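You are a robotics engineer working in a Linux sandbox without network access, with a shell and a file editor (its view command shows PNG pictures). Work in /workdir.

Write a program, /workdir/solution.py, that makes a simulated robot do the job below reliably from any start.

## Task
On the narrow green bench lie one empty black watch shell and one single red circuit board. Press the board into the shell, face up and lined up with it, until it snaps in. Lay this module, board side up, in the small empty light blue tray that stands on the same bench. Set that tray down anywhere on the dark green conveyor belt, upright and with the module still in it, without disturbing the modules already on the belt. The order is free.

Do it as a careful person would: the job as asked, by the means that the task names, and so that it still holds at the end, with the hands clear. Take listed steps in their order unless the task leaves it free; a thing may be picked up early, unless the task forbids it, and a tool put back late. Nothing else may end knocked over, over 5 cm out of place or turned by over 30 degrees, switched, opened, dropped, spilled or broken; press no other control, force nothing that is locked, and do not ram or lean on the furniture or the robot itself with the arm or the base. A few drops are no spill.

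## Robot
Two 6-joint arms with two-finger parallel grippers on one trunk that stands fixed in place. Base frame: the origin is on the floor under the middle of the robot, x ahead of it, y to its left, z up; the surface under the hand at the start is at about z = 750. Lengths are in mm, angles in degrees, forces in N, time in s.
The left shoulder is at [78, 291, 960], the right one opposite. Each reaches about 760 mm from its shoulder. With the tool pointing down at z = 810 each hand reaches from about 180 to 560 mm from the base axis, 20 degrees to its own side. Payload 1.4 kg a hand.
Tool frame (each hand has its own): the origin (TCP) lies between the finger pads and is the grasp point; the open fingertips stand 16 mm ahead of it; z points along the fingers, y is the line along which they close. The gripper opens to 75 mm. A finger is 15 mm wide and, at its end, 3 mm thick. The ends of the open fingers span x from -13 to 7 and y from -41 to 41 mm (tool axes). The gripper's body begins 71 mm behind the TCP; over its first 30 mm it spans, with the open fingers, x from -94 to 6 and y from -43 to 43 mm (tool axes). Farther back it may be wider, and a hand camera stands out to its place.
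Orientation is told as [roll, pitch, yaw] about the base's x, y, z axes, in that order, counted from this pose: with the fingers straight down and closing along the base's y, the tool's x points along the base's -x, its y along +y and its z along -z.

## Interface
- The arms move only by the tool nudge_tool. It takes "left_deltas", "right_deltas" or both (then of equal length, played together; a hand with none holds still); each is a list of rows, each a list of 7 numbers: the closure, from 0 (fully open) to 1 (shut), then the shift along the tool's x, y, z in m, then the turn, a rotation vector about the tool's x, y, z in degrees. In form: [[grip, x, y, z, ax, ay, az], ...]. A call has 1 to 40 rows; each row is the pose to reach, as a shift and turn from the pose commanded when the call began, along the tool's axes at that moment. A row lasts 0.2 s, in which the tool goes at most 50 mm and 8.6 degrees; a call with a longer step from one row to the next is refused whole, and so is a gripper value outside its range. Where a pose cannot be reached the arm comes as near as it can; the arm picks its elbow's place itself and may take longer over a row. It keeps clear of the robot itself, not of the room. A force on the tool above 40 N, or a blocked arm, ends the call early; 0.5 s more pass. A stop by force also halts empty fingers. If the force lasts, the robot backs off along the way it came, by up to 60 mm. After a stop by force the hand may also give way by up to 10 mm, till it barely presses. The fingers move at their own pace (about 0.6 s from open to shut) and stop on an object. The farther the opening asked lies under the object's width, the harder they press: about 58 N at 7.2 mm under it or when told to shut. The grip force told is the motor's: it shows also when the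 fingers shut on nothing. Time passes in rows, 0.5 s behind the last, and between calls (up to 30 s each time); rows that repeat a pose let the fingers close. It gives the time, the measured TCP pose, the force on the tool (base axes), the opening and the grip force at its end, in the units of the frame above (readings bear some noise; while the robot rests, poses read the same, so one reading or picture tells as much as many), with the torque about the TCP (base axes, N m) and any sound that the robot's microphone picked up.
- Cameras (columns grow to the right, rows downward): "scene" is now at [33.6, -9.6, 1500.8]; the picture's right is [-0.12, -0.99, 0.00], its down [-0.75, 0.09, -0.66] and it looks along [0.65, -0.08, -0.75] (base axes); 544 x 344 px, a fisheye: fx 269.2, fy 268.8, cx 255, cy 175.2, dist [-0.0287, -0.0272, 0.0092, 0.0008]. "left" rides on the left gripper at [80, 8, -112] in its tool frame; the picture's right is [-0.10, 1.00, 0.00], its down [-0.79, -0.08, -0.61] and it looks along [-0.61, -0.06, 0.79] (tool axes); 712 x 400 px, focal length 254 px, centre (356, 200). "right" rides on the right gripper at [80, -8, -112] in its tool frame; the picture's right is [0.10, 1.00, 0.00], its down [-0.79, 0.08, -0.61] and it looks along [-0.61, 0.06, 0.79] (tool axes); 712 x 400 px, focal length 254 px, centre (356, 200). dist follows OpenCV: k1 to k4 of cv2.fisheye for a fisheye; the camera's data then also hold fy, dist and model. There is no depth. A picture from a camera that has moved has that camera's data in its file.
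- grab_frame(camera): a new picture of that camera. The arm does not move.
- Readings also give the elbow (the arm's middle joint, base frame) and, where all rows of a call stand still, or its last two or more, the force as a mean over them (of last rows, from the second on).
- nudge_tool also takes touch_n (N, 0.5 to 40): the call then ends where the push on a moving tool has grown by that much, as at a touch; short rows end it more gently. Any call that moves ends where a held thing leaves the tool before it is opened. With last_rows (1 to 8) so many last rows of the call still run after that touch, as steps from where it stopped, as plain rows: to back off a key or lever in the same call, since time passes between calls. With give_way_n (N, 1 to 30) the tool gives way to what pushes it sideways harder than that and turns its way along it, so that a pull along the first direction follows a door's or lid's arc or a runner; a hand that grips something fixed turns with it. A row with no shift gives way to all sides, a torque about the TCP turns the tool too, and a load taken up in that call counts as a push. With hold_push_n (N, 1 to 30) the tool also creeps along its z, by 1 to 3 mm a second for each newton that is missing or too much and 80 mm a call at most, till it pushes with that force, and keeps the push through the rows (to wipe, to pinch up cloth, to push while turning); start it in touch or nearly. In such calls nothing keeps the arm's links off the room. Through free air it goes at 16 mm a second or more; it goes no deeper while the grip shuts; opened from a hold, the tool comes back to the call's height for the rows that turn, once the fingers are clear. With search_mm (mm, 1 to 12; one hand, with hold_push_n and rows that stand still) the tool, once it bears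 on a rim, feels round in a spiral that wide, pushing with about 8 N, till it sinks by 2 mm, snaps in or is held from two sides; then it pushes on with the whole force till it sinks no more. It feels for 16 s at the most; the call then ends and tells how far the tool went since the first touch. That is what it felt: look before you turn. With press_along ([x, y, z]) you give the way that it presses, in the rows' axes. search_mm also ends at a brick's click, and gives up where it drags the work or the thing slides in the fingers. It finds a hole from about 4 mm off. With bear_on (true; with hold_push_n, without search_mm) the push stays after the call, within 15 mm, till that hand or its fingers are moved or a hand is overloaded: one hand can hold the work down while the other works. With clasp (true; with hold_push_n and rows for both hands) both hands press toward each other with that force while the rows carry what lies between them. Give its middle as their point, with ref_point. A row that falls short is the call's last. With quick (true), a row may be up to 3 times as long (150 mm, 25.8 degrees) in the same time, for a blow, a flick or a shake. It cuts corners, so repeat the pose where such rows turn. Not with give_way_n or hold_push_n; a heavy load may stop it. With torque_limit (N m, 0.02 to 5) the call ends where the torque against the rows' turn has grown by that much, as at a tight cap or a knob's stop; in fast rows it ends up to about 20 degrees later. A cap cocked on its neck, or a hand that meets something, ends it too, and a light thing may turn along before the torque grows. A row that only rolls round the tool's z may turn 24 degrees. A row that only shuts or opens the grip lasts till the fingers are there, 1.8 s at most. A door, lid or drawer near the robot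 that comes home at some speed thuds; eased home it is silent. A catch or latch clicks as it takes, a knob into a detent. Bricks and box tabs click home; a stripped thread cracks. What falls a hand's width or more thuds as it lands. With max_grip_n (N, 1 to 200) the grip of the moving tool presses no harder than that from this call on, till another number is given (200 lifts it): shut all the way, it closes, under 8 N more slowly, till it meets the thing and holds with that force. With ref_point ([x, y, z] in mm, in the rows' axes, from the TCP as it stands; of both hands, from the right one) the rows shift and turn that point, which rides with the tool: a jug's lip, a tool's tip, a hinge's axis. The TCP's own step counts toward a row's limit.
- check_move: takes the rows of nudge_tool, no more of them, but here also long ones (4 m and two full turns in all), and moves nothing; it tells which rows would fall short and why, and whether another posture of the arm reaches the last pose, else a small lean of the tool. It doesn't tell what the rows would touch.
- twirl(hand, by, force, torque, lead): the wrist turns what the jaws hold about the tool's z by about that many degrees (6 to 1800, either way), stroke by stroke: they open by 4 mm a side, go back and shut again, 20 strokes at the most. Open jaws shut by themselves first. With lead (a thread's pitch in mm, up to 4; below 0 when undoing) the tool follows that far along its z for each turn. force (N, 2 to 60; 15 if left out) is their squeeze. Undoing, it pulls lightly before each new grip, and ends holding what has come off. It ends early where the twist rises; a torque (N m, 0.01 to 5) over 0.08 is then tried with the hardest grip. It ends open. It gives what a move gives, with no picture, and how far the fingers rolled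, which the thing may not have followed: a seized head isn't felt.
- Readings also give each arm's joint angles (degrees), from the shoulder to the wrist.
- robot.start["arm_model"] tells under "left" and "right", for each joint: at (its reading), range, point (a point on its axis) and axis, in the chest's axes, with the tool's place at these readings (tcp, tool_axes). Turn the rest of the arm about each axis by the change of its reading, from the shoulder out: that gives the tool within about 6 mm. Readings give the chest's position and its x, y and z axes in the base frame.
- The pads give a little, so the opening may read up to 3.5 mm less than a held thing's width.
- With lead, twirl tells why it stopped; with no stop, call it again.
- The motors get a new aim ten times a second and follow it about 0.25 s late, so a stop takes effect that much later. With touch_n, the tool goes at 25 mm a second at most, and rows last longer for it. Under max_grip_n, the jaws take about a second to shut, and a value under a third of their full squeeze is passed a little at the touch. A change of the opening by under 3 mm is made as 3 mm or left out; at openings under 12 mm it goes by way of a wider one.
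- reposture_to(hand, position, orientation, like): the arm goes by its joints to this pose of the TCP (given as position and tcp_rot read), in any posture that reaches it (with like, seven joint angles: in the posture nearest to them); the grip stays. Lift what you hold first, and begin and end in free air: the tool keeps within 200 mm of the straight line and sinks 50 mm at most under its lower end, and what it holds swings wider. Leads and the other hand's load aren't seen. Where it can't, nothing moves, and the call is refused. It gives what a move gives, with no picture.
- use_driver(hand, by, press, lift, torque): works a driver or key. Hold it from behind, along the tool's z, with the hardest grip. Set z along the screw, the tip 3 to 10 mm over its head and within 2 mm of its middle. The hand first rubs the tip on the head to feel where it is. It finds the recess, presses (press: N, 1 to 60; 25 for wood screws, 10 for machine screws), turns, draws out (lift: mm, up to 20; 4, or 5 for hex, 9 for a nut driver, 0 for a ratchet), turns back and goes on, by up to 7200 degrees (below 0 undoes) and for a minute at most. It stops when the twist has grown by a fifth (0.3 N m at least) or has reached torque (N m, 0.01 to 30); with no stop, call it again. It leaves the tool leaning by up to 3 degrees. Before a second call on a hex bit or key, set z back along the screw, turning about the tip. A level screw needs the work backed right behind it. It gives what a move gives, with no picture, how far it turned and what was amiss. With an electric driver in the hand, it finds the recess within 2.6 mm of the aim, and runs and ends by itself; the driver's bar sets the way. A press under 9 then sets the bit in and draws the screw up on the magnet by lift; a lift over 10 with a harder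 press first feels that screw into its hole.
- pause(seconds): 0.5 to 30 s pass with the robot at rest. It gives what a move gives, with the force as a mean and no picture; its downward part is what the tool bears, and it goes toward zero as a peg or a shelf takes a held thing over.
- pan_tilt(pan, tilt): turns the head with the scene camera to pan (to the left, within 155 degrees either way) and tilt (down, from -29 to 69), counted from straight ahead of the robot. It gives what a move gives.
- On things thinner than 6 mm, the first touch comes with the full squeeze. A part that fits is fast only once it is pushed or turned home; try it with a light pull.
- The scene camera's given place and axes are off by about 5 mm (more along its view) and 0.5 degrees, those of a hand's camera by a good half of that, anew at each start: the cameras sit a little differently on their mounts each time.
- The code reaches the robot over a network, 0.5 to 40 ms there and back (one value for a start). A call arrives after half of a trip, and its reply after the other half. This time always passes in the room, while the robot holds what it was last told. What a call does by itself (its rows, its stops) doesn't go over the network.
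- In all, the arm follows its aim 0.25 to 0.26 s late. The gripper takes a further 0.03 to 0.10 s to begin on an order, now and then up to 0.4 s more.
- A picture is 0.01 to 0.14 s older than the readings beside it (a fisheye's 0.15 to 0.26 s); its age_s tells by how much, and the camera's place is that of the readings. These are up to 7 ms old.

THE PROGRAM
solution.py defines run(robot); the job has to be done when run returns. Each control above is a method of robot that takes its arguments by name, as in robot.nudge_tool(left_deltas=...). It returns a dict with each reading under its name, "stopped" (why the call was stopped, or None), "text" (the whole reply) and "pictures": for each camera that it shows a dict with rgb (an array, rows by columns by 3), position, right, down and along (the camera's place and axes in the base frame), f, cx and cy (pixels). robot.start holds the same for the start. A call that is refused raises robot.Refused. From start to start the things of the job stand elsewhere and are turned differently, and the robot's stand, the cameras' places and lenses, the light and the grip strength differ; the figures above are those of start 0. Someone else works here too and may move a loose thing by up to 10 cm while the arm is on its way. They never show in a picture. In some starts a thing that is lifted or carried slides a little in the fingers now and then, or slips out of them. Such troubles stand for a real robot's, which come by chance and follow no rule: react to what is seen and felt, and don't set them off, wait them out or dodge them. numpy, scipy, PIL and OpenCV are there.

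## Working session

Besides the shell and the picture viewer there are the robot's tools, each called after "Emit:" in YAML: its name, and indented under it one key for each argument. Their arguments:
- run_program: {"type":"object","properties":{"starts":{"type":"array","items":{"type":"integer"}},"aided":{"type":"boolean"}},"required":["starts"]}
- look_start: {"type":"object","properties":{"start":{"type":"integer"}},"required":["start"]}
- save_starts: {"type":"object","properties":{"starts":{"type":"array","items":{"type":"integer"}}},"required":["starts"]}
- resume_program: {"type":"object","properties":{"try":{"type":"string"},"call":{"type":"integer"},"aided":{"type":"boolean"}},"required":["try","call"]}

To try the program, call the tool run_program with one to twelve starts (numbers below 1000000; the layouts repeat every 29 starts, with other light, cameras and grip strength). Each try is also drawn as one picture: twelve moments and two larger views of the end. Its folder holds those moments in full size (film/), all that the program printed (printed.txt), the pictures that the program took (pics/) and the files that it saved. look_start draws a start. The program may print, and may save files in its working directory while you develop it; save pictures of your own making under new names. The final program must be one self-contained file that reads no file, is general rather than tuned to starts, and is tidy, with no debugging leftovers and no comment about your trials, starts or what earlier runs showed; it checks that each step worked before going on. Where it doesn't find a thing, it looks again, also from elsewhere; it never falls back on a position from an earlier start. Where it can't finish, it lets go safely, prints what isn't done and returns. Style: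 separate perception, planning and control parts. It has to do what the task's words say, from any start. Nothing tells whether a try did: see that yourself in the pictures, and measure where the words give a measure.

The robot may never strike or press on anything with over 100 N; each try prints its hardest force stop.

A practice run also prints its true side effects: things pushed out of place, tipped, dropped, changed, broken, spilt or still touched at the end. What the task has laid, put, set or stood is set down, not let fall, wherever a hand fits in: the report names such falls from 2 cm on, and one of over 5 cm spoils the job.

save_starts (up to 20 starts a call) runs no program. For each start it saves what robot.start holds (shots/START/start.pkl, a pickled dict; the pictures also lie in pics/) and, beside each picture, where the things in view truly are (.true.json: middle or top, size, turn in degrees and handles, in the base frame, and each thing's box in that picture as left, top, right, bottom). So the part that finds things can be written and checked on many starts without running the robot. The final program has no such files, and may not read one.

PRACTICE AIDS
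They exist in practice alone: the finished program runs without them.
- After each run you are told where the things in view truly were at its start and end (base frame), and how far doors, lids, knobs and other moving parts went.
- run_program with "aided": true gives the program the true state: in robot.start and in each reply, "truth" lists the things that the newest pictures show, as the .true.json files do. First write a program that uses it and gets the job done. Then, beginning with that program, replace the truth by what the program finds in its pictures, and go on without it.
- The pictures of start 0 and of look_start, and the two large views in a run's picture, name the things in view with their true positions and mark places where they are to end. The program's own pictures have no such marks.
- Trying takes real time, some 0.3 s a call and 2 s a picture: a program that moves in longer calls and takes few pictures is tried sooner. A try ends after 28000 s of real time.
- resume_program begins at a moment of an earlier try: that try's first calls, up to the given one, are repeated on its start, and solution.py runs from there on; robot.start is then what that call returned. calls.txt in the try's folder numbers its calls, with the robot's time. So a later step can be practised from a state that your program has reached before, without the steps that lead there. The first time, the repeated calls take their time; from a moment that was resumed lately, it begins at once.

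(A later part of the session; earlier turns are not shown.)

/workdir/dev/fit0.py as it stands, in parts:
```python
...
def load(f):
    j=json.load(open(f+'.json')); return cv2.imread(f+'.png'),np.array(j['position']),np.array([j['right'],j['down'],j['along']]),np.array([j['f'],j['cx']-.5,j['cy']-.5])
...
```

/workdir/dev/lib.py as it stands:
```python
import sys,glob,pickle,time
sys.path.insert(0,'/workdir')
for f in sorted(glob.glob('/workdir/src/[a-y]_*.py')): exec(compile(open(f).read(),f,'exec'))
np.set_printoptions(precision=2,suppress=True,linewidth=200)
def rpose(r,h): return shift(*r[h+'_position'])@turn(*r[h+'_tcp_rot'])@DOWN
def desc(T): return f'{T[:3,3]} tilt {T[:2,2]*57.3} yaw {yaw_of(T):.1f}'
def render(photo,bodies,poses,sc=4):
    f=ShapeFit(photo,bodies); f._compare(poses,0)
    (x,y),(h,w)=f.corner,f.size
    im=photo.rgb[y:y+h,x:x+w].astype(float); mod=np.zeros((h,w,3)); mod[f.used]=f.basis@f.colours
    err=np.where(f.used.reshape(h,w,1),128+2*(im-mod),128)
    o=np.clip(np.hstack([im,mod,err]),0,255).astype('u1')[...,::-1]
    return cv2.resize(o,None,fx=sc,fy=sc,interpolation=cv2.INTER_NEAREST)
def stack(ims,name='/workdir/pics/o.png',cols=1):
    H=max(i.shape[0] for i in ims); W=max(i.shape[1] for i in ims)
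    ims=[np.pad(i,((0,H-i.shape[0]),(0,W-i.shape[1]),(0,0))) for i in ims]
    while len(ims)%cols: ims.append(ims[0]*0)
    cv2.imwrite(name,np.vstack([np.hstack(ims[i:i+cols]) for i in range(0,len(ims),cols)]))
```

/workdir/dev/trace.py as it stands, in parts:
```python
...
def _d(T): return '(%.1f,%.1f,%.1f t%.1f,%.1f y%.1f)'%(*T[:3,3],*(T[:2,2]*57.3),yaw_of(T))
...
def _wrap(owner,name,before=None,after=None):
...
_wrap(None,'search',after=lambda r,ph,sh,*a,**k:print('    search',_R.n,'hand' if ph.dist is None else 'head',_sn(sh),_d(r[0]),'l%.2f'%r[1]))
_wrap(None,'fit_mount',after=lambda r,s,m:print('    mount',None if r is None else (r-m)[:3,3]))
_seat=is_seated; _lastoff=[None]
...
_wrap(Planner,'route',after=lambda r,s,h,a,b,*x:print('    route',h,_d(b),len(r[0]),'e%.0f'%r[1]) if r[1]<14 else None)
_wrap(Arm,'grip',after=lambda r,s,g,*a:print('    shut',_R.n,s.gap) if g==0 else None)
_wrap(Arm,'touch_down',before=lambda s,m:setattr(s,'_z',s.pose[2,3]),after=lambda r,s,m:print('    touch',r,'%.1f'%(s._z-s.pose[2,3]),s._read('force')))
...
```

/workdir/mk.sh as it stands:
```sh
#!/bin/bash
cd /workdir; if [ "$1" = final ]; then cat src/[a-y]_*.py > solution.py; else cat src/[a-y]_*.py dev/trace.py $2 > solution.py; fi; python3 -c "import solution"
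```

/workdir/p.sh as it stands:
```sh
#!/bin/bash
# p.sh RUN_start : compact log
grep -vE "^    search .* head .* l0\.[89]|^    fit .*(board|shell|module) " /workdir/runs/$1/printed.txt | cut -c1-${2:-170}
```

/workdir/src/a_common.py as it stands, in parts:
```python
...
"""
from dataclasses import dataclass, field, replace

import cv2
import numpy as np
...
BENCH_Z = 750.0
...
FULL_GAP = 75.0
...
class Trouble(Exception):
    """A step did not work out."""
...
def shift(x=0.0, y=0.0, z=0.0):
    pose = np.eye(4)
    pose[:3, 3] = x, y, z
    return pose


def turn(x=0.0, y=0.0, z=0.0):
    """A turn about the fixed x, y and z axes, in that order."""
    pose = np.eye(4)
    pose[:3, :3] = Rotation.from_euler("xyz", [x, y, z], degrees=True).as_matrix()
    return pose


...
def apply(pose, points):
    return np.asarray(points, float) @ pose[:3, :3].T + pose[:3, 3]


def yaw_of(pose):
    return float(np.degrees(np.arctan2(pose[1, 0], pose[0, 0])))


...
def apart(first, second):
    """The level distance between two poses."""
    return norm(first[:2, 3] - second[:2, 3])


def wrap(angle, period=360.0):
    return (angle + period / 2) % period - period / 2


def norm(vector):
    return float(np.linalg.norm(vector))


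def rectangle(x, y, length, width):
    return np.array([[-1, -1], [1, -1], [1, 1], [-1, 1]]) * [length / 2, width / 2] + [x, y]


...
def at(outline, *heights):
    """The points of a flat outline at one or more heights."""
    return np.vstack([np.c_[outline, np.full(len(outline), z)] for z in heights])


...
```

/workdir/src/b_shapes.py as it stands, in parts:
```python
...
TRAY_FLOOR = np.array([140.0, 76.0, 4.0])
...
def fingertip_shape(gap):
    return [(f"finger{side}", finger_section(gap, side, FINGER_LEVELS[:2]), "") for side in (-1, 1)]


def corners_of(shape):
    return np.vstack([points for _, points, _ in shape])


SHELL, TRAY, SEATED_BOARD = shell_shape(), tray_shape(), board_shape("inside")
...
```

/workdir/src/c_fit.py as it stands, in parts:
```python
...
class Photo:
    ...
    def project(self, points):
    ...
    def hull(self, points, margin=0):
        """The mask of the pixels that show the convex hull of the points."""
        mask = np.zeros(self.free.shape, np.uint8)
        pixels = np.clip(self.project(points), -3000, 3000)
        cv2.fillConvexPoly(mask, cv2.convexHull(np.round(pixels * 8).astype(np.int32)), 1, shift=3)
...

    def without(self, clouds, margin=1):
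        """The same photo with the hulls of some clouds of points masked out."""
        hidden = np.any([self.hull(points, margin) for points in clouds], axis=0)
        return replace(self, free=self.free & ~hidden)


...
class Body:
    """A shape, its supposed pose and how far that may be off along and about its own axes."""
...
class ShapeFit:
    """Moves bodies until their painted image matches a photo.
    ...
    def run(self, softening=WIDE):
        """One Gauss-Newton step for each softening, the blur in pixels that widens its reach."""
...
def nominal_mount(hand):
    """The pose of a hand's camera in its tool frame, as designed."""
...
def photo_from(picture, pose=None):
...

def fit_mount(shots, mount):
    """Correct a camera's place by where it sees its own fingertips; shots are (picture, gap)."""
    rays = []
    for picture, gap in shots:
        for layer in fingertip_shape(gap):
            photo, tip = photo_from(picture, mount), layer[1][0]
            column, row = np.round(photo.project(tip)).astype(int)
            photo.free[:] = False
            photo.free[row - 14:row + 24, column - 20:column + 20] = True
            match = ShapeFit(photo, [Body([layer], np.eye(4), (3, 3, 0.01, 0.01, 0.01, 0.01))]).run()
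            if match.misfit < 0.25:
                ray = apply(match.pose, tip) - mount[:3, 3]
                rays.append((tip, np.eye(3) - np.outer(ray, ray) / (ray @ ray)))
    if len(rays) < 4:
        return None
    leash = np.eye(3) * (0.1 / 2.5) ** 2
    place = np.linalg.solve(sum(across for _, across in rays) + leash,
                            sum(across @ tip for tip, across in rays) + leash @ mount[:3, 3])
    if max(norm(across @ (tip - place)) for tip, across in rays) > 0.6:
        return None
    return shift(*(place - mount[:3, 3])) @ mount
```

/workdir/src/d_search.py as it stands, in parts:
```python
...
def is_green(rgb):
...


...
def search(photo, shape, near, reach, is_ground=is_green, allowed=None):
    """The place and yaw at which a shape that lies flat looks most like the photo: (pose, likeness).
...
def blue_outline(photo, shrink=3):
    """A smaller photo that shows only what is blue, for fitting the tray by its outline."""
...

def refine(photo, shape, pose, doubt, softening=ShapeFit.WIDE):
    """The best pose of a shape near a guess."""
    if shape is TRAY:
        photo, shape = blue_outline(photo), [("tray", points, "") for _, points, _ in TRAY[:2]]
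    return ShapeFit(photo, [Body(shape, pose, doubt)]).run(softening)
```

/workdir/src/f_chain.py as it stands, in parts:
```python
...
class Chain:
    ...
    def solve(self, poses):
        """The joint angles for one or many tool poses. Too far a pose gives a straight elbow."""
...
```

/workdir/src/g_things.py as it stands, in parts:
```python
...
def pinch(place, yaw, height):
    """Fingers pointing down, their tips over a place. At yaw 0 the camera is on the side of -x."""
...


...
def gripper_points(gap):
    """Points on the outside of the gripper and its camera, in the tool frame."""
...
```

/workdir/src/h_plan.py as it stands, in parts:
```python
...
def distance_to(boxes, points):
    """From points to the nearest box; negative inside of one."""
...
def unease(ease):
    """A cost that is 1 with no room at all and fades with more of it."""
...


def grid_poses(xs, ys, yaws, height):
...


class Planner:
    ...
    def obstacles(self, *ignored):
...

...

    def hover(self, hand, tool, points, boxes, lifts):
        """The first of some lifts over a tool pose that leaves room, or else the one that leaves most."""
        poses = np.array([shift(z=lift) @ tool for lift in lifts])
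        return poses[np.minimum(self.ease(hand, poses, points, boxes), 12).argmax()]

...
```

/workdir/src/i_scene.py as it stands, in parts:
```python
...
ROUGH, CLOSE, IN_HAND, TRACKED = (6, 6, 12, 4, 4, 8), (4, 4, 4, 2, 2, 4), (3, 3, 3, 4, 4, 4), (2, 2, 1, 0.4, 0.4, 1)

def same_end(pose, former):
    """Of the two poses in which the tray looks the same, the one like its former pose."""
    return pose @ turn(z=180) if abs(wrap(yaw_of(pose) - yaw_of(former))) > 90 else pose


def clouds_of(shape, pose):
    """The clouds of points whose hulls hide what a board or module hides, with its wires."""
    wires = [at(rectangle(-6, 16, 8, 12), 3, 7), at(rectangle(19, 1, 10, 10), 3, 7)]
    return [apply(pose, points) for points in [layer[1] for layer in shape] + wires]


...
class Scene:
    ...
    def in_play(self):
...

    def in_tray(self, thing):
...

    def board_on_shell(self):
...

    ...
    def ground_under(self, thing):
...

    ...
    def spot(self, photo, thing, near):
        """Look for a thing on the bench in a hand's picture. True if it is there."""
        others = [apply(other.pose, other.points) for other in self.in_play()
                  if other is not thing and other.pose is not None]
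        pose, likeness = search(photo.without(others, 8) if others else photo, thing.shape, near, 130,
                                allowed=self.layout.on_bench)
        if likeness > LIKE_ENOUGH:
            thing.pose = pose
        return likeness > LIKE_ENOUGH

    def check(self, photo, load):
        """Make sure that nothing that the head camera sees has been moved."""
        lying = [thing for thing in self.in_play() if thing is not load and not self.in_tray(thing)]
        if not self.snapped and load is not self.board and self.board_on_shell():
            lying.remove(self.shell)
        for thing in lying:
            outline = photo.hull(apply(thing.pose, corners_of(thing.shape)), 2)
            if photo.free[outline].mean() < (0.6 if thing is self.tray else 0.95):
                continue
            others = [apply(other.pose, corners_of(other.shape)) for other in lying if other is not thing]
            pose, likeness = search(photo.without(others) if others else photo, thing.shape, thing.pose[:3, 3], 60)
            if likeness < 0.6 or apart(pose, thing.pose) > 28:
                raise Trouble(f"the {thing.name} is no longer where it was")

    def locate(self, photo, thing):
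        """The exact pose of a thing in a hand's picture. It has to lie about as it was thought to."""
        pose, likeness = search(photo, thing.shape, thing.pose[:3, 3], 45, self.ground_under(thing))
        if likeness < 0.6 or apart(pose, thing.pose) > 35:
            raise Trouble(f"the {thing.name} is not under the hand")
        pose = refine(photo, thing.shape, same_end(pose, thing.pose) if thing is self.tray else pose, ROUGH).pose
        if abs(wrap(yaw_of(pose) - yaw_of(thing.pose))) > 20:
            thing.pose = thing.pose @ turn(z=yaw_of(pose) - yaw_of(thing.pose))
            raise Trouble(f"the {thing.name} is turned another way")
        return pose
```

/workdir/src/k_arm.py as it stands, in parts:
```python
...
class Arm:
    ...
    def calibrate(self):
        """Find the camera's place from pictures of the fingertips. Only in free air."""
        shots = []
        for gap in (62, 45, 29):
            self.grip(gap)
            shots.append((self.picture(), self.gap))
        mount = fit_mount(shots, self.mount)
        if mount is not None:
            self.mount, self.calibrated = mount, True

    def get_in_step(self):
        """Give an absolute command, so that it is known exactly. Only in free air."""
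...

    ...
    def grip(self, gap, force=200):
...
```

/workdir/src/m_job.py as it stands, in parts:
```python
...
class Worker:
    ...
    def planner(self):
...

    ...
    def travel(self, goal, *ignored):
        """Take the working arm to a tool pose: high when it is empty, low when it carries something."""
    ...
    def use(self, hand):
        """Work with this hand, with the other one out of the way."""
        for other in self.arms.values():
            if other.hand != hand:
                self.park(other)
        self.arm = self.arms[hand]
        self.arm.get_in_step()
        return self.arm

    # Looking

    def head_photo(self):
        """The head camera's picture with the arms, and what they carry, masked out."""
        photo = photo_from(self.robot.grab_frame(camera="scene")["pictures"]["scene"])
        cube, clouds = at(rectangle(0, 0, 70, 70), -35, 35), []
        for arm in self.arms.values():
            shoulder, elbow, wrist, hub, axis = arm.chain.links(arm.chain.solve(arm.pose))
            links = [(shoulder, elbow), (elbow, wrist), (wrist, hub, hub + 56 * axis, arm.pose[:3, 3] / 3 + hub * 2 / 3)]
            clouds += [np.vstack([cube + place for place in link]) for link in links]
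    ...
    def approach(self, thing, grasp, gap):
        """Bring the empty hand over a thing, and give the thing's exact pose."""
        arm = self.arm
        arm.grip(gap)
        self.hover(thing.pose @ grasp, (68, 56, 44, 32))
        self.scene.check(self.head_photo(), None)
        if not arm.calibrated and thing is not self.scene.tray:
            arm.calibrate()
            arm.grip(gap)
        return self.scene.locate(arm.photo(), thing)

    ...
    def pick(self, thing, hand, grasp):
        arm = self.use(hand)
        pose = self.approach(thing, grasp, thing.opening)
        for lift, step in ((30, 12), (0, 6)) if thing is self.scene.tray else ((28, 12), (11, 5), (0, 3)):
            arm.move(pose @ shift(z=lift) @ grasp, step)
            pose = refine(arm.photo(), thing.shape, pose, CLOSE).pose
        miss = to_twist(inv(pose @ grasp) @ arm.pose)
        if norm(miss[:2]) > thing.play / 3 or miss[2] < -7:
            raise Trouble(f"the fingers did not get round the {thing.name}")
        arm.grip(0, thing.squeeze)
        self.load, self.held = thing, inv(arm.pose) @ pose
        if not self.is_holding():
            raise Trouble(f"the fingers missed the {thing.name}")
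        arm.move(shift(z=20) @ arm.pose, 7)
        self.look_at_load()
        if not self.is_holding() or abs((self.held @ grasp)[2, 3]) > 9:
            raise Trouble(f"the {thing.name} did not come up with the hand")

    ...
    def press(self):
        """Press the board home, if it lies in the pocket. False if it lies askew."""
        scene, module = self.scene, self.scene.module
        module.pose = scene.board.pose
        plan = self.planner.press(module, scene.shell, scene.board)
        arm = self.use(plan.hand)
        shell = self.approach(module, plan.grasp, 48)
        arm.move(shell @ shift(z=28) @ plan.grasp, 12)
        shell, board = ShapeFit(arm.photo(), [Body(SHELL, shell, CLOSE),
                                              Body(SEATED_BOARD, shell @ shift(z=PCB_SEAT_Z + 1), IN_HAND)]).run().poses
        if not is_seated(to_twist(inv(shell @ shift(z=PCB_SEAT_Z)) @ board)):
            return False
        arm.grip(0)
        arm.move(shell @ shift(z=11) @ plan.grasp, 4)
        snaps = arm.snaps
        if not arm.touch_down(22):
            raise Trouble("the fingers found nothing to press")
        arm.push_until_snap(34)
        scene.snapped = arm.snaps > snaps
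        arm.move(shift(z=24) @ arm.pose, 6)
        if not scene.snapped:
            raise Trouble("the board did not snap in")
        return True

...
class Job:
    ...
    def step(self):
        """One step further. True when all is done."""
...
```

View /workdir/pics/o.png

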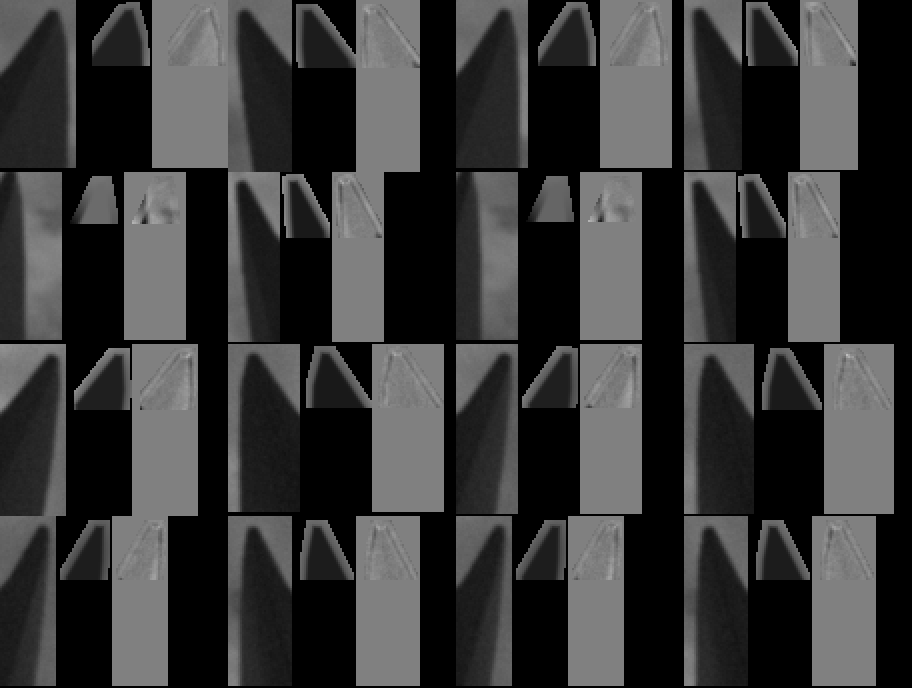

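```bash
cd /workdir && python3 - <<'E'
import re
def sub(f,a,b,cnt=1):
    s=open(f).read(); assert s.count(a)>=1,(f,a); open(f,'w').write(s.replace(a,b) if cnt==0 else s.replace(a,b,cnt))
s=open('src/c_fit.py').read()
i=s.index('def fit_mount')
s=s[:i]+'''def seen_fingertip(picture, mount, finger):
    """How far from its place a finger appears, over the green bench. None if it does not stand out."""
    photo = photo_from(picture, mount)
    photo.rgb = 3 * (photo.rgb[..., 1:2].astype(float) - photo.rgb[..., :1])
    column, row = np.round(photo.project(finger[1][0])).astype(int)
    photo.free[:] = False
    photo.free[row - 18:row + 26, column - 28:column + 28] = True

    def fit_of(pose):
        return -np.corrcoef(photo.hull(apply(pose, finger[1]))[photo.free], photo.rgb[photo.free, 0])[0, 1]

    start = max((shift(x, y) for x in range(-10, 11, 2) for y in range(-8, 9, 2)), key=fit_of)
    match = ShapeFit(photo, [Body([finger], start, (4, 4, 0.01, 0.01, 0.01, 0.01))]).run(ShapeFit.NARROW)
    return match.pose if match.misfit < 0.25 and fit_of(match.pose) > 0.7 else None


def fit_mount(shots, mount):
    """Correct a camera's place by where it sees its own fingertips; shots are (picture, gap)."""
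    rays = []
    for picture, gap in shots:
        for finger in fingertip_shape(gap):
            tip, pose = finger[1][0], seen_fingertip(picture, mount, finger)
            if pose is not None:
                ray = apply(pose, tip) - mount[:3, 3]
                rays.append((tip, np.eye(3) - np.outer(ray, ray) / (ray @ ray)))
    if len(rays) < 4:
        return None
    leash = np.eye(3) * (0.1 / 2.5) ** 2
    place = np.linalg.solve(sum(across for _, across in rays) + leash,
                            sum(across @ tip for tip, across in rays) + leash @ mount[:3, 3])
    if max(norm(across @ (tip - place)) for tip, across in rays) > 0.8:
        return None
    return shift(*(place - mount[:3, 3])) @ mount
'''
open('src/c_fit.py','w').write(s)
E
cat > dev/t10.py <<'E'
exec(open('/workdir/dev/lib.py').read())
import json,os
def pic(f):
    j=json.load(open(f+'.json')); j['rgb']=cv2.imread(f+'.png')[...,::-1].copy(); return j
d='/workdir/runs/016_start17/pics/'
for hand,fs in (('left',['092','094','096']),('left',['131','133','135']),('left',['166','168','170']),('left',['201','203','205']),('right',['014','016','018'])):
    mount=nominal_mount(hand); t=time.time()
    shots=[(pic(d+f+'_'+hand),g) for f,g in zip(fs,(62,45,29))]
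    m=fit_mount(shots,mount); print(hand,None if m is None else (m-mount)[:3,3],time.time()-t)
E
export OMP_NUM_THREADS=1; python3 dev/t10.py
```

```text
left [-3.93  2.97  3.53] 0.41228246688842773
left [-3.74  3.03  3.55] 0.3858041763305664
left [-3.76  3.02  3.35] 0.3945910930633545
left [-3.75  3.02  3.33] 0.37459373474121094
right [-0.79  2.03  0.04] 0.35693812370300293
```

```bash
cd /workdir && cat > dev/ed.py <<'E'
def sub(f,a,b):
    f='/workdir/src/'+f if '/' not in f else f
    s=open(f).read(); assert s.count(a)==1,(f,s.count(a),a); open(f,'w').write(s.replace(a,b))
def between(f,a,b,new):
    f='/workdir/src/'+f if '/' not in f else f
    s=open(f).read(); assert s.count(a)==1,(f,s.count(a),a); i=s.index(a); j=s.index(b,i+1) if b else len(s); open(f,'w').write(s[:i]+new+s[j:])
E
python3 - <<'E'
exec(open('/workdir/dev/ed.py').read())
sub('d_search.py','''def refine(photo''','''def slide_tray(photo, guess):
    """The pose near a guess at which the tray's outline holds most blue and least else: (pose, share of blue)."""
    photo, corners = blue_outline(photo, 6), corners_of(TRAY[:2])
    votes = np.where(photo.free, photo.rgb[..., 0] / 50 - 1, 0)

    def score(step):
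        return votes[photo.hull(apply(guess @ shift(*step[:2]) @ turn(z=step[2]), corners))].sum() - norm(step)

    x, y, yaw = max(product(range(-42, 43, 7), range(-42, 43, 7), (-7, 0, 7)), key=score)
    pose = guess @ shift(x, y) @ turn(z=yaw)
    inside = photo.hull(apply(pose, corners)) & photo.free
    return pose, (votes[inside] > 0).sum() / max(inside.sum(), 200)


def refine(photo''')
sub('a_common.py','from dataclasses import dataclass, field, replace\n','from dataclasses import dataclass, field, replace\nfrom itertools import product\n')
between('i_scene.py','def same_end','def clouds_of','')
between('i_scene.py','    def check(self',None,'''    def check(self, photo, load):
        """Make sure that nothing that the head camera sees has been moved."""
        if load is not self.tray:
            core = photo.hull(apply(self.tray.pose, at(rectangle(0, 0, *TRAY_FLOOR[:2]), 12, 36)))
            if (is_green(photo.rgb) & core & photo.free).sum() > 0.08 * core.sum():
                raise Trouble("the tray is no longer where it was")
            photo = photo.without([apply(self.tray.pose, corners_of(TRAY))], 2)
        lying = [thing for thing in self.in_play()[1:]
                 if thing is not load and thing.pose is not None and not self.in_tray(thing)]
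        if not self.snapped and load is not self.board and self.board_on_shell():
            lying.remove(self.shell)
        for thing in lying:
            if photo.free[photo.hull(apply(thing.pose, corners_of(thing.shape)), 2)].mean() < 0.95:
                continue
            others = [apply(other.pose, corners_of(other.shape)) for other in lying if other is not thing]
            pose, likeness = search(photo.without(others), thing.shape, thing.pose[:3, 3], 60)
            if likeness < 0.6 or apart(pose, thing.pose) > 28:
                raise Trouble(f"the {thing.name} is no longer where it was")

    def locate(self, photo, thing):
        """The exact pose of a thing in a hand's picture. It has to lie about as it was thought to."""
        if thing is self.tray:
            pose, likeness = slide_tray(photo, thing.pose)
        else:
            pose, likeness = search(photo, thing.shape, thing.pose[:3, 3], 45, self.ground_under(thing))
        if likeness < 0.6 or apart(pose, thing.pose) > 38:
            raise Trouble(f"the {thing.name} is not under the hand")
        pose = refine(photo, thing.shape, pose, ROUGH).pose
        if abs(wrap(yaw_of(pose) - yaw_of(thing.pose))) > 20:
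            thing.pose = thing.pose @ turn(z=yaw_of(pose) - yaw_of(thing.pose))
            raise Trouble(f"the {thing.name} is turned another way")
        return pose
''')
sub('i_scene.py','search(photo.without(others, 8) if others else photo, thing.shape','search(photo.without(others, 8), thing.shape')
sub('c_fit.py','''        hidden = np.any([self.hull(points, margin) for points in clouds], axis=0)
        return replace(self, free=self.free & ~hidden)''','''        return replace(self, free=np.all([self.free] + [~self.hull(points, margin) for points in clouds], axis=0))''')
sub('h_plan.py','''    def hover(self, hand''','''    def lookouts(self, hand):
        """Tool poses, best first, from which the camera sees its fingertips against the bare bench."""
        x = (self.layout.edge + self.layout.rail) / 2
        places = grid_poses((x - 35, x, x + 35), range(-300, 301, 30), [0], BENCH_Z)
        tools = places @ pinch((-45, 0), 0, 70)
        backdrop = at(np.array(list(product((-35, 0, 35), (-70, -35, 0, 35, 70)))), 0)
        bare = distance_to(self.obstacles(), places[:, None, :3, 3] + backdrop).min(-1)
        ease = self.ease(hand, tools, gripper_points(FULL_GAP), self.obstacles())
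        away = np.abs(tools[:, 1, 3] - self.chains[hand].foot[1])
        return tools[np.argsort(3 * unease(ease) + np.exp(-bare / 12) + away / 3000)]

    def hover(self, hand''')
sub('m_job.py','''        self.arm.get_in_step()
        return self.arm
''','''        self.arm.get_in_step()
        return self.arm

    def take_up(self, hand):
        """Use a hand for fine work, which needs its camera's exact place."""
        arm = self.use(hand)
        for tool in [] if arm.calibrated else self.planner.lookouts(hand)[:12:4]:
            self.travel(tool)
            if arm.calibrate():
                break
        return arm
''')
sub('m_job.py','''        if not arm.calibrated and thing is not self.scene.tray:
            arm.calibrate()
            arm.grip(gap)
''','')
sub('m_job.py','''        arm = self.use(hand)
        pose = self.approach''','''        arm = self.take_up(hand)
        pose = self.approach''')
sub('m_job.py','arm = self.use(plan.hand)','arm = self.take_up(plan.hand)')
sub('k_arm.py','''            self.mount, self.calibrated = mount, True
''','''            self.mount, self.calibrated = mount, True
        return self.calibrated
''')
sub('k_arm.py','"""Find the camera\'s place from pictures of the fingertips. Only in free air."""','"""Find the camera\'s place from pictures of the fingertips. True if that worked."""')
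sub('/workdir/dev/trace.py',"_wrap(None,'fit_mount'","_wrap(None,'slide_tray',after=lambda r,*a:print('    slide',_R.n,_d(r[0]),'%.2f'%r[1]))\n_wrap(None,'fit_mount'")
sub('/workdir/dev/trace.py',"_wrap(Arm,'grip'","_wrap(Worker,'is_holding',after=lambda r,s:None if r else print('    not holding',s.arm.gap))\n_wrap(Arm,'grip'")
E
./mk.sh
```

```text
(no output)
```

Emit:
run_program:
  starts: [17]
  aided: true

```text
start 17: the program ran to its end; ended at 226 s after 207 calls; force stops 0; side effects: none; picture: runs/017_start17/film.png
truly, at the start (base frame, mm): wet-glued watch module middle [296.0, -30.0, 755.0], turned -2.0 degrees; small light blue tray top [344.0, 224.0, 754.0], turned 16.0 degrees; small light blue tray middle [344.0, 224.0, 774.0], turned 16.0 degrees; green conveyor belt middle [716.0, 0.0, 711.0], turned 90.0 degrees; wet-glued red circuit board middle [412.0, -127.0, 754.0], turned 90.0 degrees; red circuit board middle [324.0, -386.0, 792.0], turned 118.0 degrees; red circuit board middle [285.0, -389.0, 786.0], turned 68.0 degrees; red circuit board middle [293.0, -378.0, 779.0], turned 26.0 degrees; red circuit board middle [360.0, -397.0, 786.0], turned 84.0 degrees; red circuit board middle [382.0, -396.0, 782.0], turned 158.0 degrees; red circuit board middle [279.0, -404.0, 794.0], turned -158.0 degrees; red circuit board middle [305.0, -420.0, 789.0], turned 23.0 degrees; red circuit board middle [302.0, -412.0, 783.0], turned -45.0 degrees; red circuit board middle [399.0, -413.0, 801.0], turned 38.0 degrees; red circuit board middle [303.0, -426.0, 786.0], turned -60.0 degrees; fitted red circuit board middle [601.0, -208.0, 758.0], turned 125.0 degrees
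truly, at the end (base frame, mm): wet-glued watch module middle [618.0, 89.0, 755.0], turned -5.0 degrees; small light blue tray top [642.0, 89.0, 750.0], turned -8.0 degrees; small light blue tray middle [642.0, 89.0, 770.0], turned -8.0 degrees; green conveyor belt middle [716.0, 0.0, 711.0], turned 90.0 degrees; red circuit board middle [284.0, -493.0, 796.0], turned 111.0 degrees; red circuit board middle [269.0, -519.0, 781.0], turned -176.0 degrees; red circuit board middle [279.0, -404.0, 794.0], turned -158.0 degrees; red circuit board middle [299.0, -483.0, 786.0], turned 137.0 degrees; red circuit board middle [276.0, -520.0, 776.0], turned -163.0 degrees; red circuit board middle [298.0, -479.0, 780.0], turned 11.0 degrees; red circuit board middle [303.0, -426.0, 786.0], turned -60.0 degrees; red circuit board middle [285.0, -389.0, 786.0], turned 68.0 degrees; red circuit board middle [305.0, -420.0, 789.0], turned 23.0 degrees; red circuit board middle [302.0, -412.0, 783.0], turned -45.0 degrees; red circuit board middle [313.0, -522.0, 788.0], turned -104.0 degrees; red circuit board middle [301.0, -436.0, 775.0], turned -57.0 degrees
.95
>> 168 t175 carry tray left (631.2,60.0,746.0 t0.0,0.0 y-100.0) c0.25 ule[320, 214, 759]/16/0 ray[342, 224, 774]/15/0 ard[331, 224, 761]/17/0
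>> 168 t175 pick tray left  ule[320, 214, 759]/16/0 ray[342, 224, 774]/15/0 ard[331, 224, 761]/17/0
    slide 172 (338.1,224.0,750.0 t0.0,0.0 y-167.0) 0.86
    fit 172 tray (332.0,229.1,755.9 t5.0,-5.8 y-167.5) moved [ 4.8 -6.3  5.9 -6.8 -3.6 -0.7] m0.16
    fit 174 tray (334.5,228.5,755.5 t5.1,-4.9 y-167.9) moved [-2.4  1.1 -0.1  0.9 -0.3 -0.5] m0.16
    fit 176 tray (337.0,228.4,754.3 t4.8,-4.0 y-167.8) moved [-2.5  0.8 -1.   0.9  0.1  0.2] m0.18
    shut 177 7.1
    not holding 7.1
Trouble: the fingers missed the tray
>> 177 t185 recover ule[320, 214, 759]/16/0 ray[342, 224, 774]/15/0 ard[331, 225, 761]/17/0
    not holding 7.1
>> 178 t186 survey ule[320, 214, 759]/16/0 ray[342, 224, 774]/15/0 ard[331, 225, 761]/17/0
    route left (200.0,460.0,960.0 t0.0,0.0 y-150.0) 17 e-6
    search 181 head tray (333.5,242.5,750.0 t0.0,0.0 y-170.0) l0.91
    search 181 head tray (338.1,224.0,750.0 t0.0,0.0 y-170.0) l0.91
    search 181 head module (317.8,216.6,754.0 t0.0,0.0 y20.0) l0.95
>> 181 t191 carry tray left (649.1,90.0,746.0 t0.0,0.0 y170.0) c0.41 ule[320, 215, 759]/16/0 ray[342, 225, 774]/14/0 ard[331, 225, 761]/17/0
>> 181 t191 pick tray left  ule[320, 215, 759]/16/0 ray[342, 225, 774]/14/0 ard[331, 225, 761]/17/0
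    slide 186 (343.8,232.2,750.0 t0.0,0.0 y-163.0) 0.83
    fit 186 tray (345.0,235.3,746.9 t2.2,-3.5 y-167.0) moved [-2.  -2.7 -3.1 -4.  -1.2 -4. ] m0.11
    fit 188 tray (345.0,232.0,746.8 t2.5,-3.6 y-167.2) moved [ 0.7  3.3  0.1 -0.1 -0.2 -0.2] m0.11
    fit 190 tray (345.1,229.7,747.4 t2.8,-3.6 y-167.3) moved [ 0.4  2.2  0.7 -0.1 -0.3 -0.2] m0.11
    shut 191 6.3
    fit 193 tray (340.6,229.8,765.2 t3.6,-3.8 y-167.7) moved [ 0.8  0.7  0.3  0.   0.2 -0.4] m0.12
    fit 196 tray (640.8,89.0,756.5 t0.1,1.3 y169.5) moved [-1.5  3.1 -3.2  1.2  2.  -0.9] m0.15
>> 196 t210 set_down  ule[613, 88, 774]/-6/3 ray[637, 89, 790]/-8/3 ard[627, 95, 776]/-5/3
    touch True 5.6 [-2.1, 0.9, -0.1]
>> 203 t217 survey ule[613, 88, 774]/-6/3 ray[637, 89, 790]/-8/3 ard[627, 95, 776]/-5/3
    route left (200.0,460.0,960.0 t0.0,0.0 y-150.0) 36 e-3
    search 207 head tray (641.6,96.2,750.0 t0.0,0.0 y-10.0) l0.90
    search 207 head tray (634.7,89.3,750.0 t0.0,0.0 y-10.0) l0.92
    search 207 head module (614.5,89.1,754.0 t0.0,0.0 y0.0) l0.92
Done: the tray stands on the belt with the module in it.
calls 207 t 226.4 cpu 26
```

```bash
cd /workdir && ./p.sh 017_start17 180 | head -120
```

```text
>> 0 t0 survey 
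>> 6 t8 pick board right  ule[296, -30, 755]/-2/0 ray[344, 224, 774]/16/0
    mount None
    mount [-1.51  1.97  1.48]
    search 25 hand board (416.4,-142.1,750.0 t0.0,0.0 y90.0) l0.93
    shut 32 16.0
>> 34 t38 insert ule[296, -30, 755]/-2/0 ray[344, 224, 774]/16/0 ard[407, -130, 771]/89/2
    search 37 hand shell (293.3,-26.8,750.0 t0.0,0.0 y0.0) l0.88
>> 39 t45 lower_into  
      off 42 [ 1.09  0.91 17.44  0.58 -0.08 -0.34] m0.32
      off 44 [-0.94 -0.88 15.5   0.45  0.67 -0.2 ] m0.23
      off 46 [-0.92 -0.83 12.86  0.35  0.6  -0.07] m0.23
      off 48 [-0.48 -0.3  10.17  0.13  0.18 -0.03] m0.21
      off 50 [-0.19 -0.04  8.54  0.24  0.17 -0.06] m0.22
      off 52 [0.98 0.96 7.39 0.58 0.3  0.07] m0.22
      off 54 [0.98 0.95 7.31 0.52 0.73 0.11] m0.20
      off 56 [0.96 0.95 7.19 0.61 0.94 0.14] m0.23
>> 57 t58 lower_into  
      off 60 [-0.63  0.07 16.81  0.32  0.03 -0.2 ] m0.28
      off 62 [ 0.03 -0.32 13.92 -0.09 -0.07 -0.08] m0.25
      off 64 [ 0.92  0.4  11.96  0.22 -0.22  0.02] m0.22
      off 66 [ 1.08  0.6  10.19  0.13 -0.12 -0.01] m0.22
      off 68 [ 0.3  -0.08  7.48 -0.35  0.07  0.03] m0.19
      off 70 [ 0.1  -0.24  6.69 -0.69 -0.14  0.07] m0.19
      off 72 [-0.34 -0.28  2.7  -0.89  0.54 -0.36] m0.20
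      off 74 [-0.29 -0.17  2.45 -0.53  0.95 -0.24] m0.19
      off 76 [-0.34 -0.05  2.52 -0.6   1.22  0.  ] m0.20
>> 78 t74 press ule[296, -30, 755]/-2/1 ray[344, 224, 774]/16/0 ard[309, -23, 758]/-2/3
    search 82 hand module (293.4,-28.6,750.0 t0.0,0.0 y0.0) l0.91
      off 84 [-1.04 -0.13  3.24  0.38  0.92 -0.26] m0.20
    shut 85 0.0
    touch True 7.5 [-1.0, 0.0, 4.3]
    push [300.5 -27.6 774.2] [-2.6, -1.5, 7.3]
    push [300.4 -27.6 773.7] [-1.0, 1.7, 10.6]
    push [300.2 -27.6 773.4] [-0.3, 1.0, 11.6]
    push [300.4 -28.  773.2] [0.0, 2.6, 16.1]
   !! 96 nudge_tool ['heard: snap']
    push [300.4 -28.6 771.9] [-0.9, 0.7, 17.4]
    push [300.3 -27.7 773.5] [-2.2, -2.1, 3.6]
>> 98 t95 lay_in_tray left (319.8,211.4,754.0 t0.0,0.0 y20.0) c0.17 ule[296, -30, 755]/-2/0 ray[344, 224, 774]/16/0 ard[309, -23, 758]/-2/0
>> 98 t95 pick module left  ule[296, -30, 755]/-2/0 ray[344, 224, 774]/16/0 ard[309, -23, 758]/-2/0
    mount [-3.66  2.98  3.29]
    search 111 hand module (297.3,-22.0,750.0 t0.0,0.0 y0.0) l0.92
    shut 118 16.0
    route left (353.1,225.9,830.2 t-2.0,-0.7 y-151.9) 12 e11
    slide 123 (338.1,224.0,750.0 t0.0,0.0 y-167.0) 0.92
    fit 123 tray (338.6,227.8,747.4 t3.1,-3.8 y-165.3) moved [-1.3 -3.6 -2.6 -4.4 -2.1  1.6] m0.01
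    fit 126 tray (338.6,227.6,748.1 t3.3,-3.8 y-165.2) moved [-0.   0.2  0.7 -0.1 -0.2  0.1] m0.01
>> 126 t126 set_down  ule[322, 212, 781]/16/2 ray[344, 224, 774]/16/0 ard[332, 223, 784]/16/2
    touch True 5.7 [0.3, 0.2, 4.3]
>> 133 t133 survey ule[322, 212, 781]/16/2 ray[344, 224, 774]/16/0 ard[332, 223, 784]/16/2
    route left (200.0,460.0,960.0 t0.0,0.0 y-150.0) 21 e14
   !! 134 nudge_tool ["left hand out of reach, approached as far as the arm can: row 13 (row 13: the arm would meet the robot's body; short by 13.0 mm and 1.0 degrees)"]
Trouble: the left arm fell short
>> 134 t136 recover ule[322, 212, 781]/16/2 ray[344, 224, 774]/16/0 ard[332, 223, 784]/16/2
>> 136 t138 survey ule[322, 212, 781]/16/2 ray[344, 224, 774]/16/0 ard[332, 223, 784]/16/2
   !! 137 nudge_tool ["left hand out of reach, approached as far as the arm can: row 1 (row 1: the arm would meet the robot's body; short by 13.0 mm and 1.0 degrees)"]
Trouble: the left arm fell short
>> 137 t139 recover ule[322, 212, 781]/16/2 ray[344, 224, 774]/16/0 ard[332, 223, 784]/16/2
>> 139 t141 survey ule[322, 212, 781]/16/2 ray[344, 224, 774]/16/0 ard[332, 223, 784]/16/2
>> 142 t144 carry tray left (631.2,60.0,746.0 t0.0,0.0 y-100.0) c0.24 ule[321, 213, 759]/16/0 ray[344, 224, 774]/16/0 ard[332, 223, 784]/16/2
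>> 142 t144 pick tray left  ule[321, 213, 759]/16/0 ray[344, 224, 774]/16/0 ard[332, 223, 784]/16/2
    slide 146 (335.4,221.7,750.0 t0.0,0.0 y-167.0) 0.83
    fit 146 tray (333.3,224.6,750.7 t4.1,-2.4 y-165.7) moved [ 1.3 -3.4  0.7 -3.3 -3.4  1.2] m0.16
    fit 148 tray (336.2,226.6,753.4 t4.8,-3.8 y-166.4) moved [-3.1 -1.3  2.8 -1.5 -0.4 -0.7] m0.16
    fit 150 tray (337.8,225.7,752.6 t4.6,-3.3 y-166.4) moved [-1.4  1.3 -0.6  0.5  0.1  0. ] m0.18
    shut 151 6.7
    not holding 6.7
Trouble: the fingers missed the tray
>> 151 t153 recover ule[321, 213, 759]/16/0 ray[344, 224, 774]/16/0 ard[331, 224, 761]/17/0
    not holding 6.7
>> 152 t154 survey ule[321, 213, 759]/16/0 ray[344, 224, 774]/16/0 ard[331, 224, 761]/17/0
    route left (200.0,460.0,960.0 t0.0,0.0 y-150.0) 16 e-4
>> 155 t159 carry tray left (631.2,60.0,746.0 t0.0,0.0 y-100.0) c0.24 ule[320, 213, 759]/16/0 ray[343, 224, 774]/15/0 ard[331, 224, 761]/17/0
>> 155 t159 pick tray left  ule[320, 213, 759]/16/0 ray[343, 224, 774]/15/0 ard[331, 224, 761]/17/0
    slide 159 (338.1,224.0,750.0 t0.0,0.0 y-167.0) 0.86
    fit 159 tray (332.4,227.5,754.6 t4.9,-5.1 y-166.9) moved [ 4.8 -4.6  4.6 -6.1 -3.6 -0.1] m0.15
    fit 161 tray (335.0,228.0,755.4 t5.1,-4.7 y-167.5) moved [-2.6 -0.   0.9  0.3 -0.3 -0.6] m0.16
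    fit 163 tray (337.3,228.1,753.7 t4.8,-3.8 y-167.3) moved [-2.4  0.6 -1.5  0.9  0.1  0.2] m0.22
    shut 164 6.9
    not holding 6.9
Trouble: the fingers missed the tray
>> 164 t168 recover ule[320, 213, 759]/16/0 ray[343, 224, 774]/15/0 ard[331, 224, 761]/17/0
    not holding 6.9
>> 165 t169 survey ule[320, 213, 759]/16/0 ray[343, 224, 774]/15/0 ard[331, 224, 761]/17/0
    route left (200.0,460.0,960.0 t0.0,0.0 y-150.0) 17 e-5
>> 168 t175 carry tray left (631.2,60.0,746.0 t0.0,0.0 y-100.0) c0.25 ule[320, 214, 759]/16/0 ray[342, 224, 774]/15/0 ard[331, 224, 761]/17/0
>> 168 t175 pick tray left  ule[320, 214, 759]/16/0 ray[342, 224, 774]/15/0 ard[331, 224, 761]/17/0
    slide 172 (338.1,224.0,750.0 t0.0,0.0 y-167.0) 0.86
    fit 172 tray (332.0,229.1,755.9 t5.0,-5.8 y-167.5) moved [ 4.8 -6.3  5.9 -6.8 -3.6 -0.7] m0.16
    fit 174 tray (334.5,228.5,755.5 t5.1,-4.9 y-167.9) moved [-2.4  1.1 -0.1  0.9 -0.3 -0.5] m0.16
    fit 176 tray (337.0,228.4,754.3 t4.8,-4.0 y-167.8) moved [-2.5  0.8 -1.   0.9  0.1  0.2] m0.18
    shut 177 7.1
    not holding 7.1
Trouble: the fingers missed the tray
>> 177 t185 recover ule[320, 214, 759]/16/0 ray[342, 224, 774]/15/0 ard[331, 225, 761]/17/0
    not holding 7.1
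>> 178 t186 survey ule[320, 214, 759]/16/0 ray[342, 224, 774]/15/0 ard[331, 225, 761]/17/0
    route left (200.0,460.0,960.0 t0.0,0.0 y-150.0) 17 e-6
>> 181 t191 carry tray left (649.1,90.0,746.0 t0.0,0.0 y170.0) c0.41 ule[320, 215, 759]/16/0 ray[342, 225, 774]/14/0 ard[331, 225, 761]/17/0
>> 181 t191 pick tray left  ule[320, 215, 759]/16/0 ray[342, 225, 774]/14/0 ard[331, 225, 761]/17/0
    slide 186 (343.8,232.2,750.0 t0.0,0.0 y-163.0) 0.83
    fit 186 tray (345.0,235.3,746.9 t2.2,-3.5 y-167.0) moved [-2.  -2.7 -3.1 -4.  -1.2 -4. ] m0.11
    fit 188 tray (345.0,232.0,746.8 t2.5,-3.6 y-167.2) moved [ 0.7  3.3  0.1 -0.1 -0.2 -0.2] m0.11
    fit 190 tray (345.1,229.7,747.4 t2.8,-3.6 y-167.3) moved [ 0.4  2.2  0.7 -0.1 -0.3 -0.2] m0.11
    shut 191 6.3
    fit 193 tray (340.6,229.8,765.2 t3.6,-3.8 y-167.7) moved [ 0.8  0.7  0.3  0.   0.2 -0.4] m0.12
    fit 196 tray (640.8,89.0,756.5 t0.1,1.3 y169.5) moved [-1.5  3.1 -3.2  1.2  2.  -0.9] m0.15
>> 196 t210 set_down  ule[613, 88, 774]/-6/3 ray[637, 89, 790]/-8/3 ard[627, 95, 776]/-5/3
    touch True 5.6 [-2.1, 0.9, -0.1]
>> 203 t217 survey ule[613, 88, 774]/-6/3 ray[637, 89, 790]/-8/3 ard[627, 95, 776]/-5/3
    route left (200.0,460.0,960.0 t0.0,0.0 y-150.0) 36 e-3
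Done: the tray stands on the belt with the module in it.
calls 207 t 226.4 cpu 26
```

View /workdir/runs/017_start17/film.png

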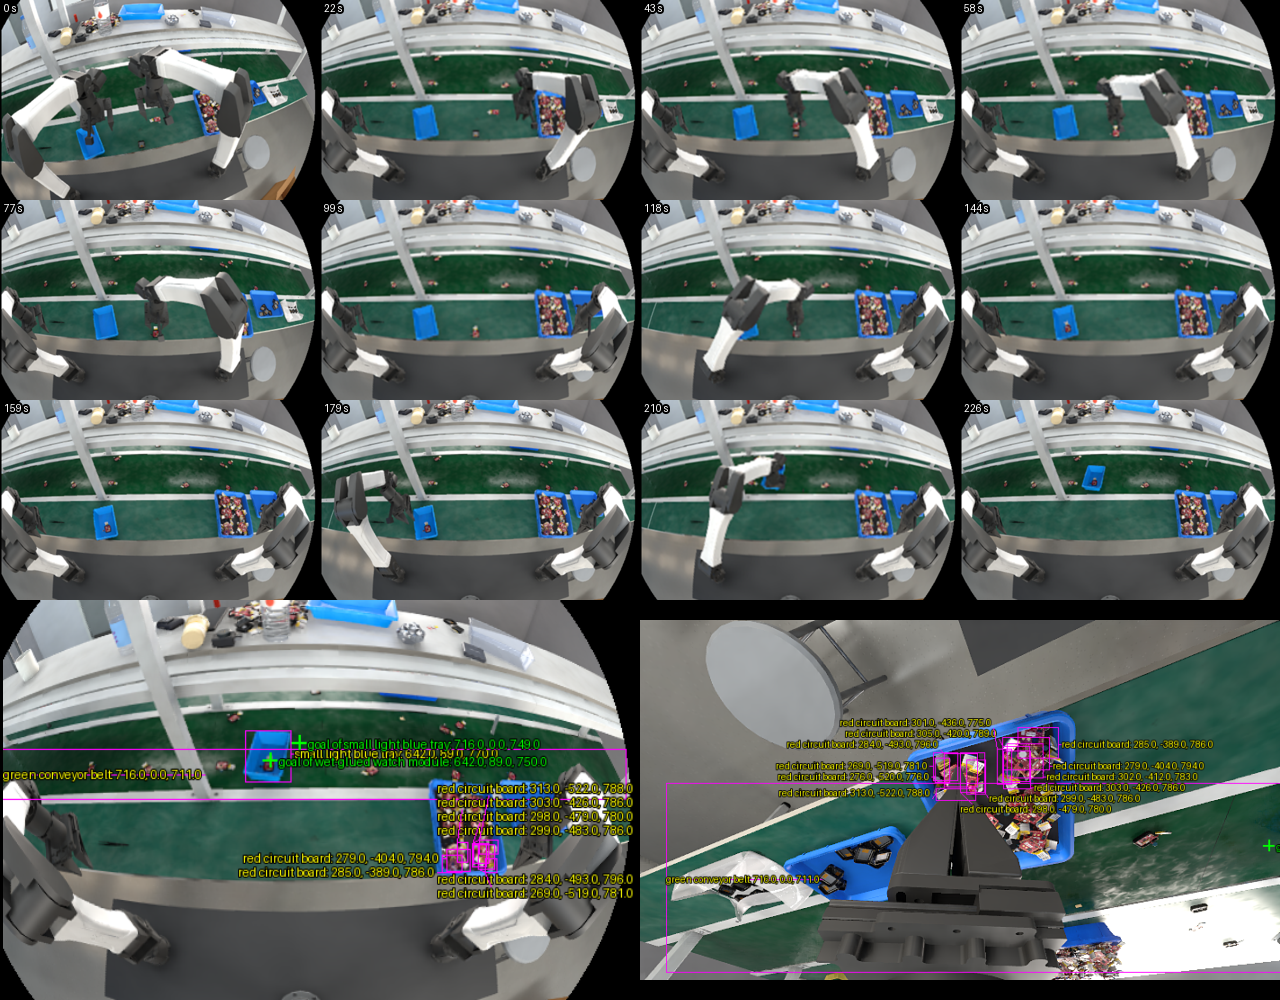

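```bash
cd /workdir && ls runs/017_start17/pics | grep png | tr '\n' ' '; python3 - <<'E'
import cv2,numpy as np,glob
d='runs/017_start17/pics/'
fs=sorted(glob.glob(d+'*_right.png'))[1:2]+[f for f in sorted(glob.glob(d+'*_left.png'))][-9:][::2]
print(fs)
a=[cv2.imread(f) for f in fs]
cv2.imwrite('pics/o.png',np.vstack([np.hstack(a[i:i+2]) for i in (0,2,4)]))
E
```

```text
000_left.png 000_right.png 000_scene.png 007_scene.png 012_right.png 014_right.png 016_right.png 020_right.png 022_right.png 024_right.png 028_scene.png 029_right.png 031_right.png 033_right.png 036_right.png 039_right.png 042_scene.png 043_right.png 045_right.png 049_right.png 051_right.png 053_right.png 055_right.png 058_right.png 060_right.png 062_right.png 064_right.png 069_right.png 071_right.png 073_right.png 076_right.png 078_right.png 080_right.png 082_right.png 085_right.png 087_right.png 093_scene.png 094_right.png 096_right.png 120_left.png 122_left.png 124_left.png 128_scene.png 129_left.png 131_left.png 133_left.png 135_left.png 139_left.png 140_scene.png 142_left.png 145_left.png 164_scene.png 167_scene.png 168_left.png 170_left.png 172_left.png 178_scene.png 181_scene.png 182_left.png 184_left.png 186_left.png 192_scene.png 195_scene.png 196_left.png 198_left.png 200_left.png 206_scene.png 210_scene.png 211_left.png 213_left.png 215_left.png 218_left.png 221_scene.png 222_left.png 234_scene.png ['runs/017_start17/pics/012_right.png', 'runs/017_start17/pics/186_left.png', 'runs/017_start17/pics/198_left.png', 'runs/017_start17/pics/211_left.png', 'runs/017_start17/pics/215_left.png', 'runs/017_start17/pics/222_left.png']
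```

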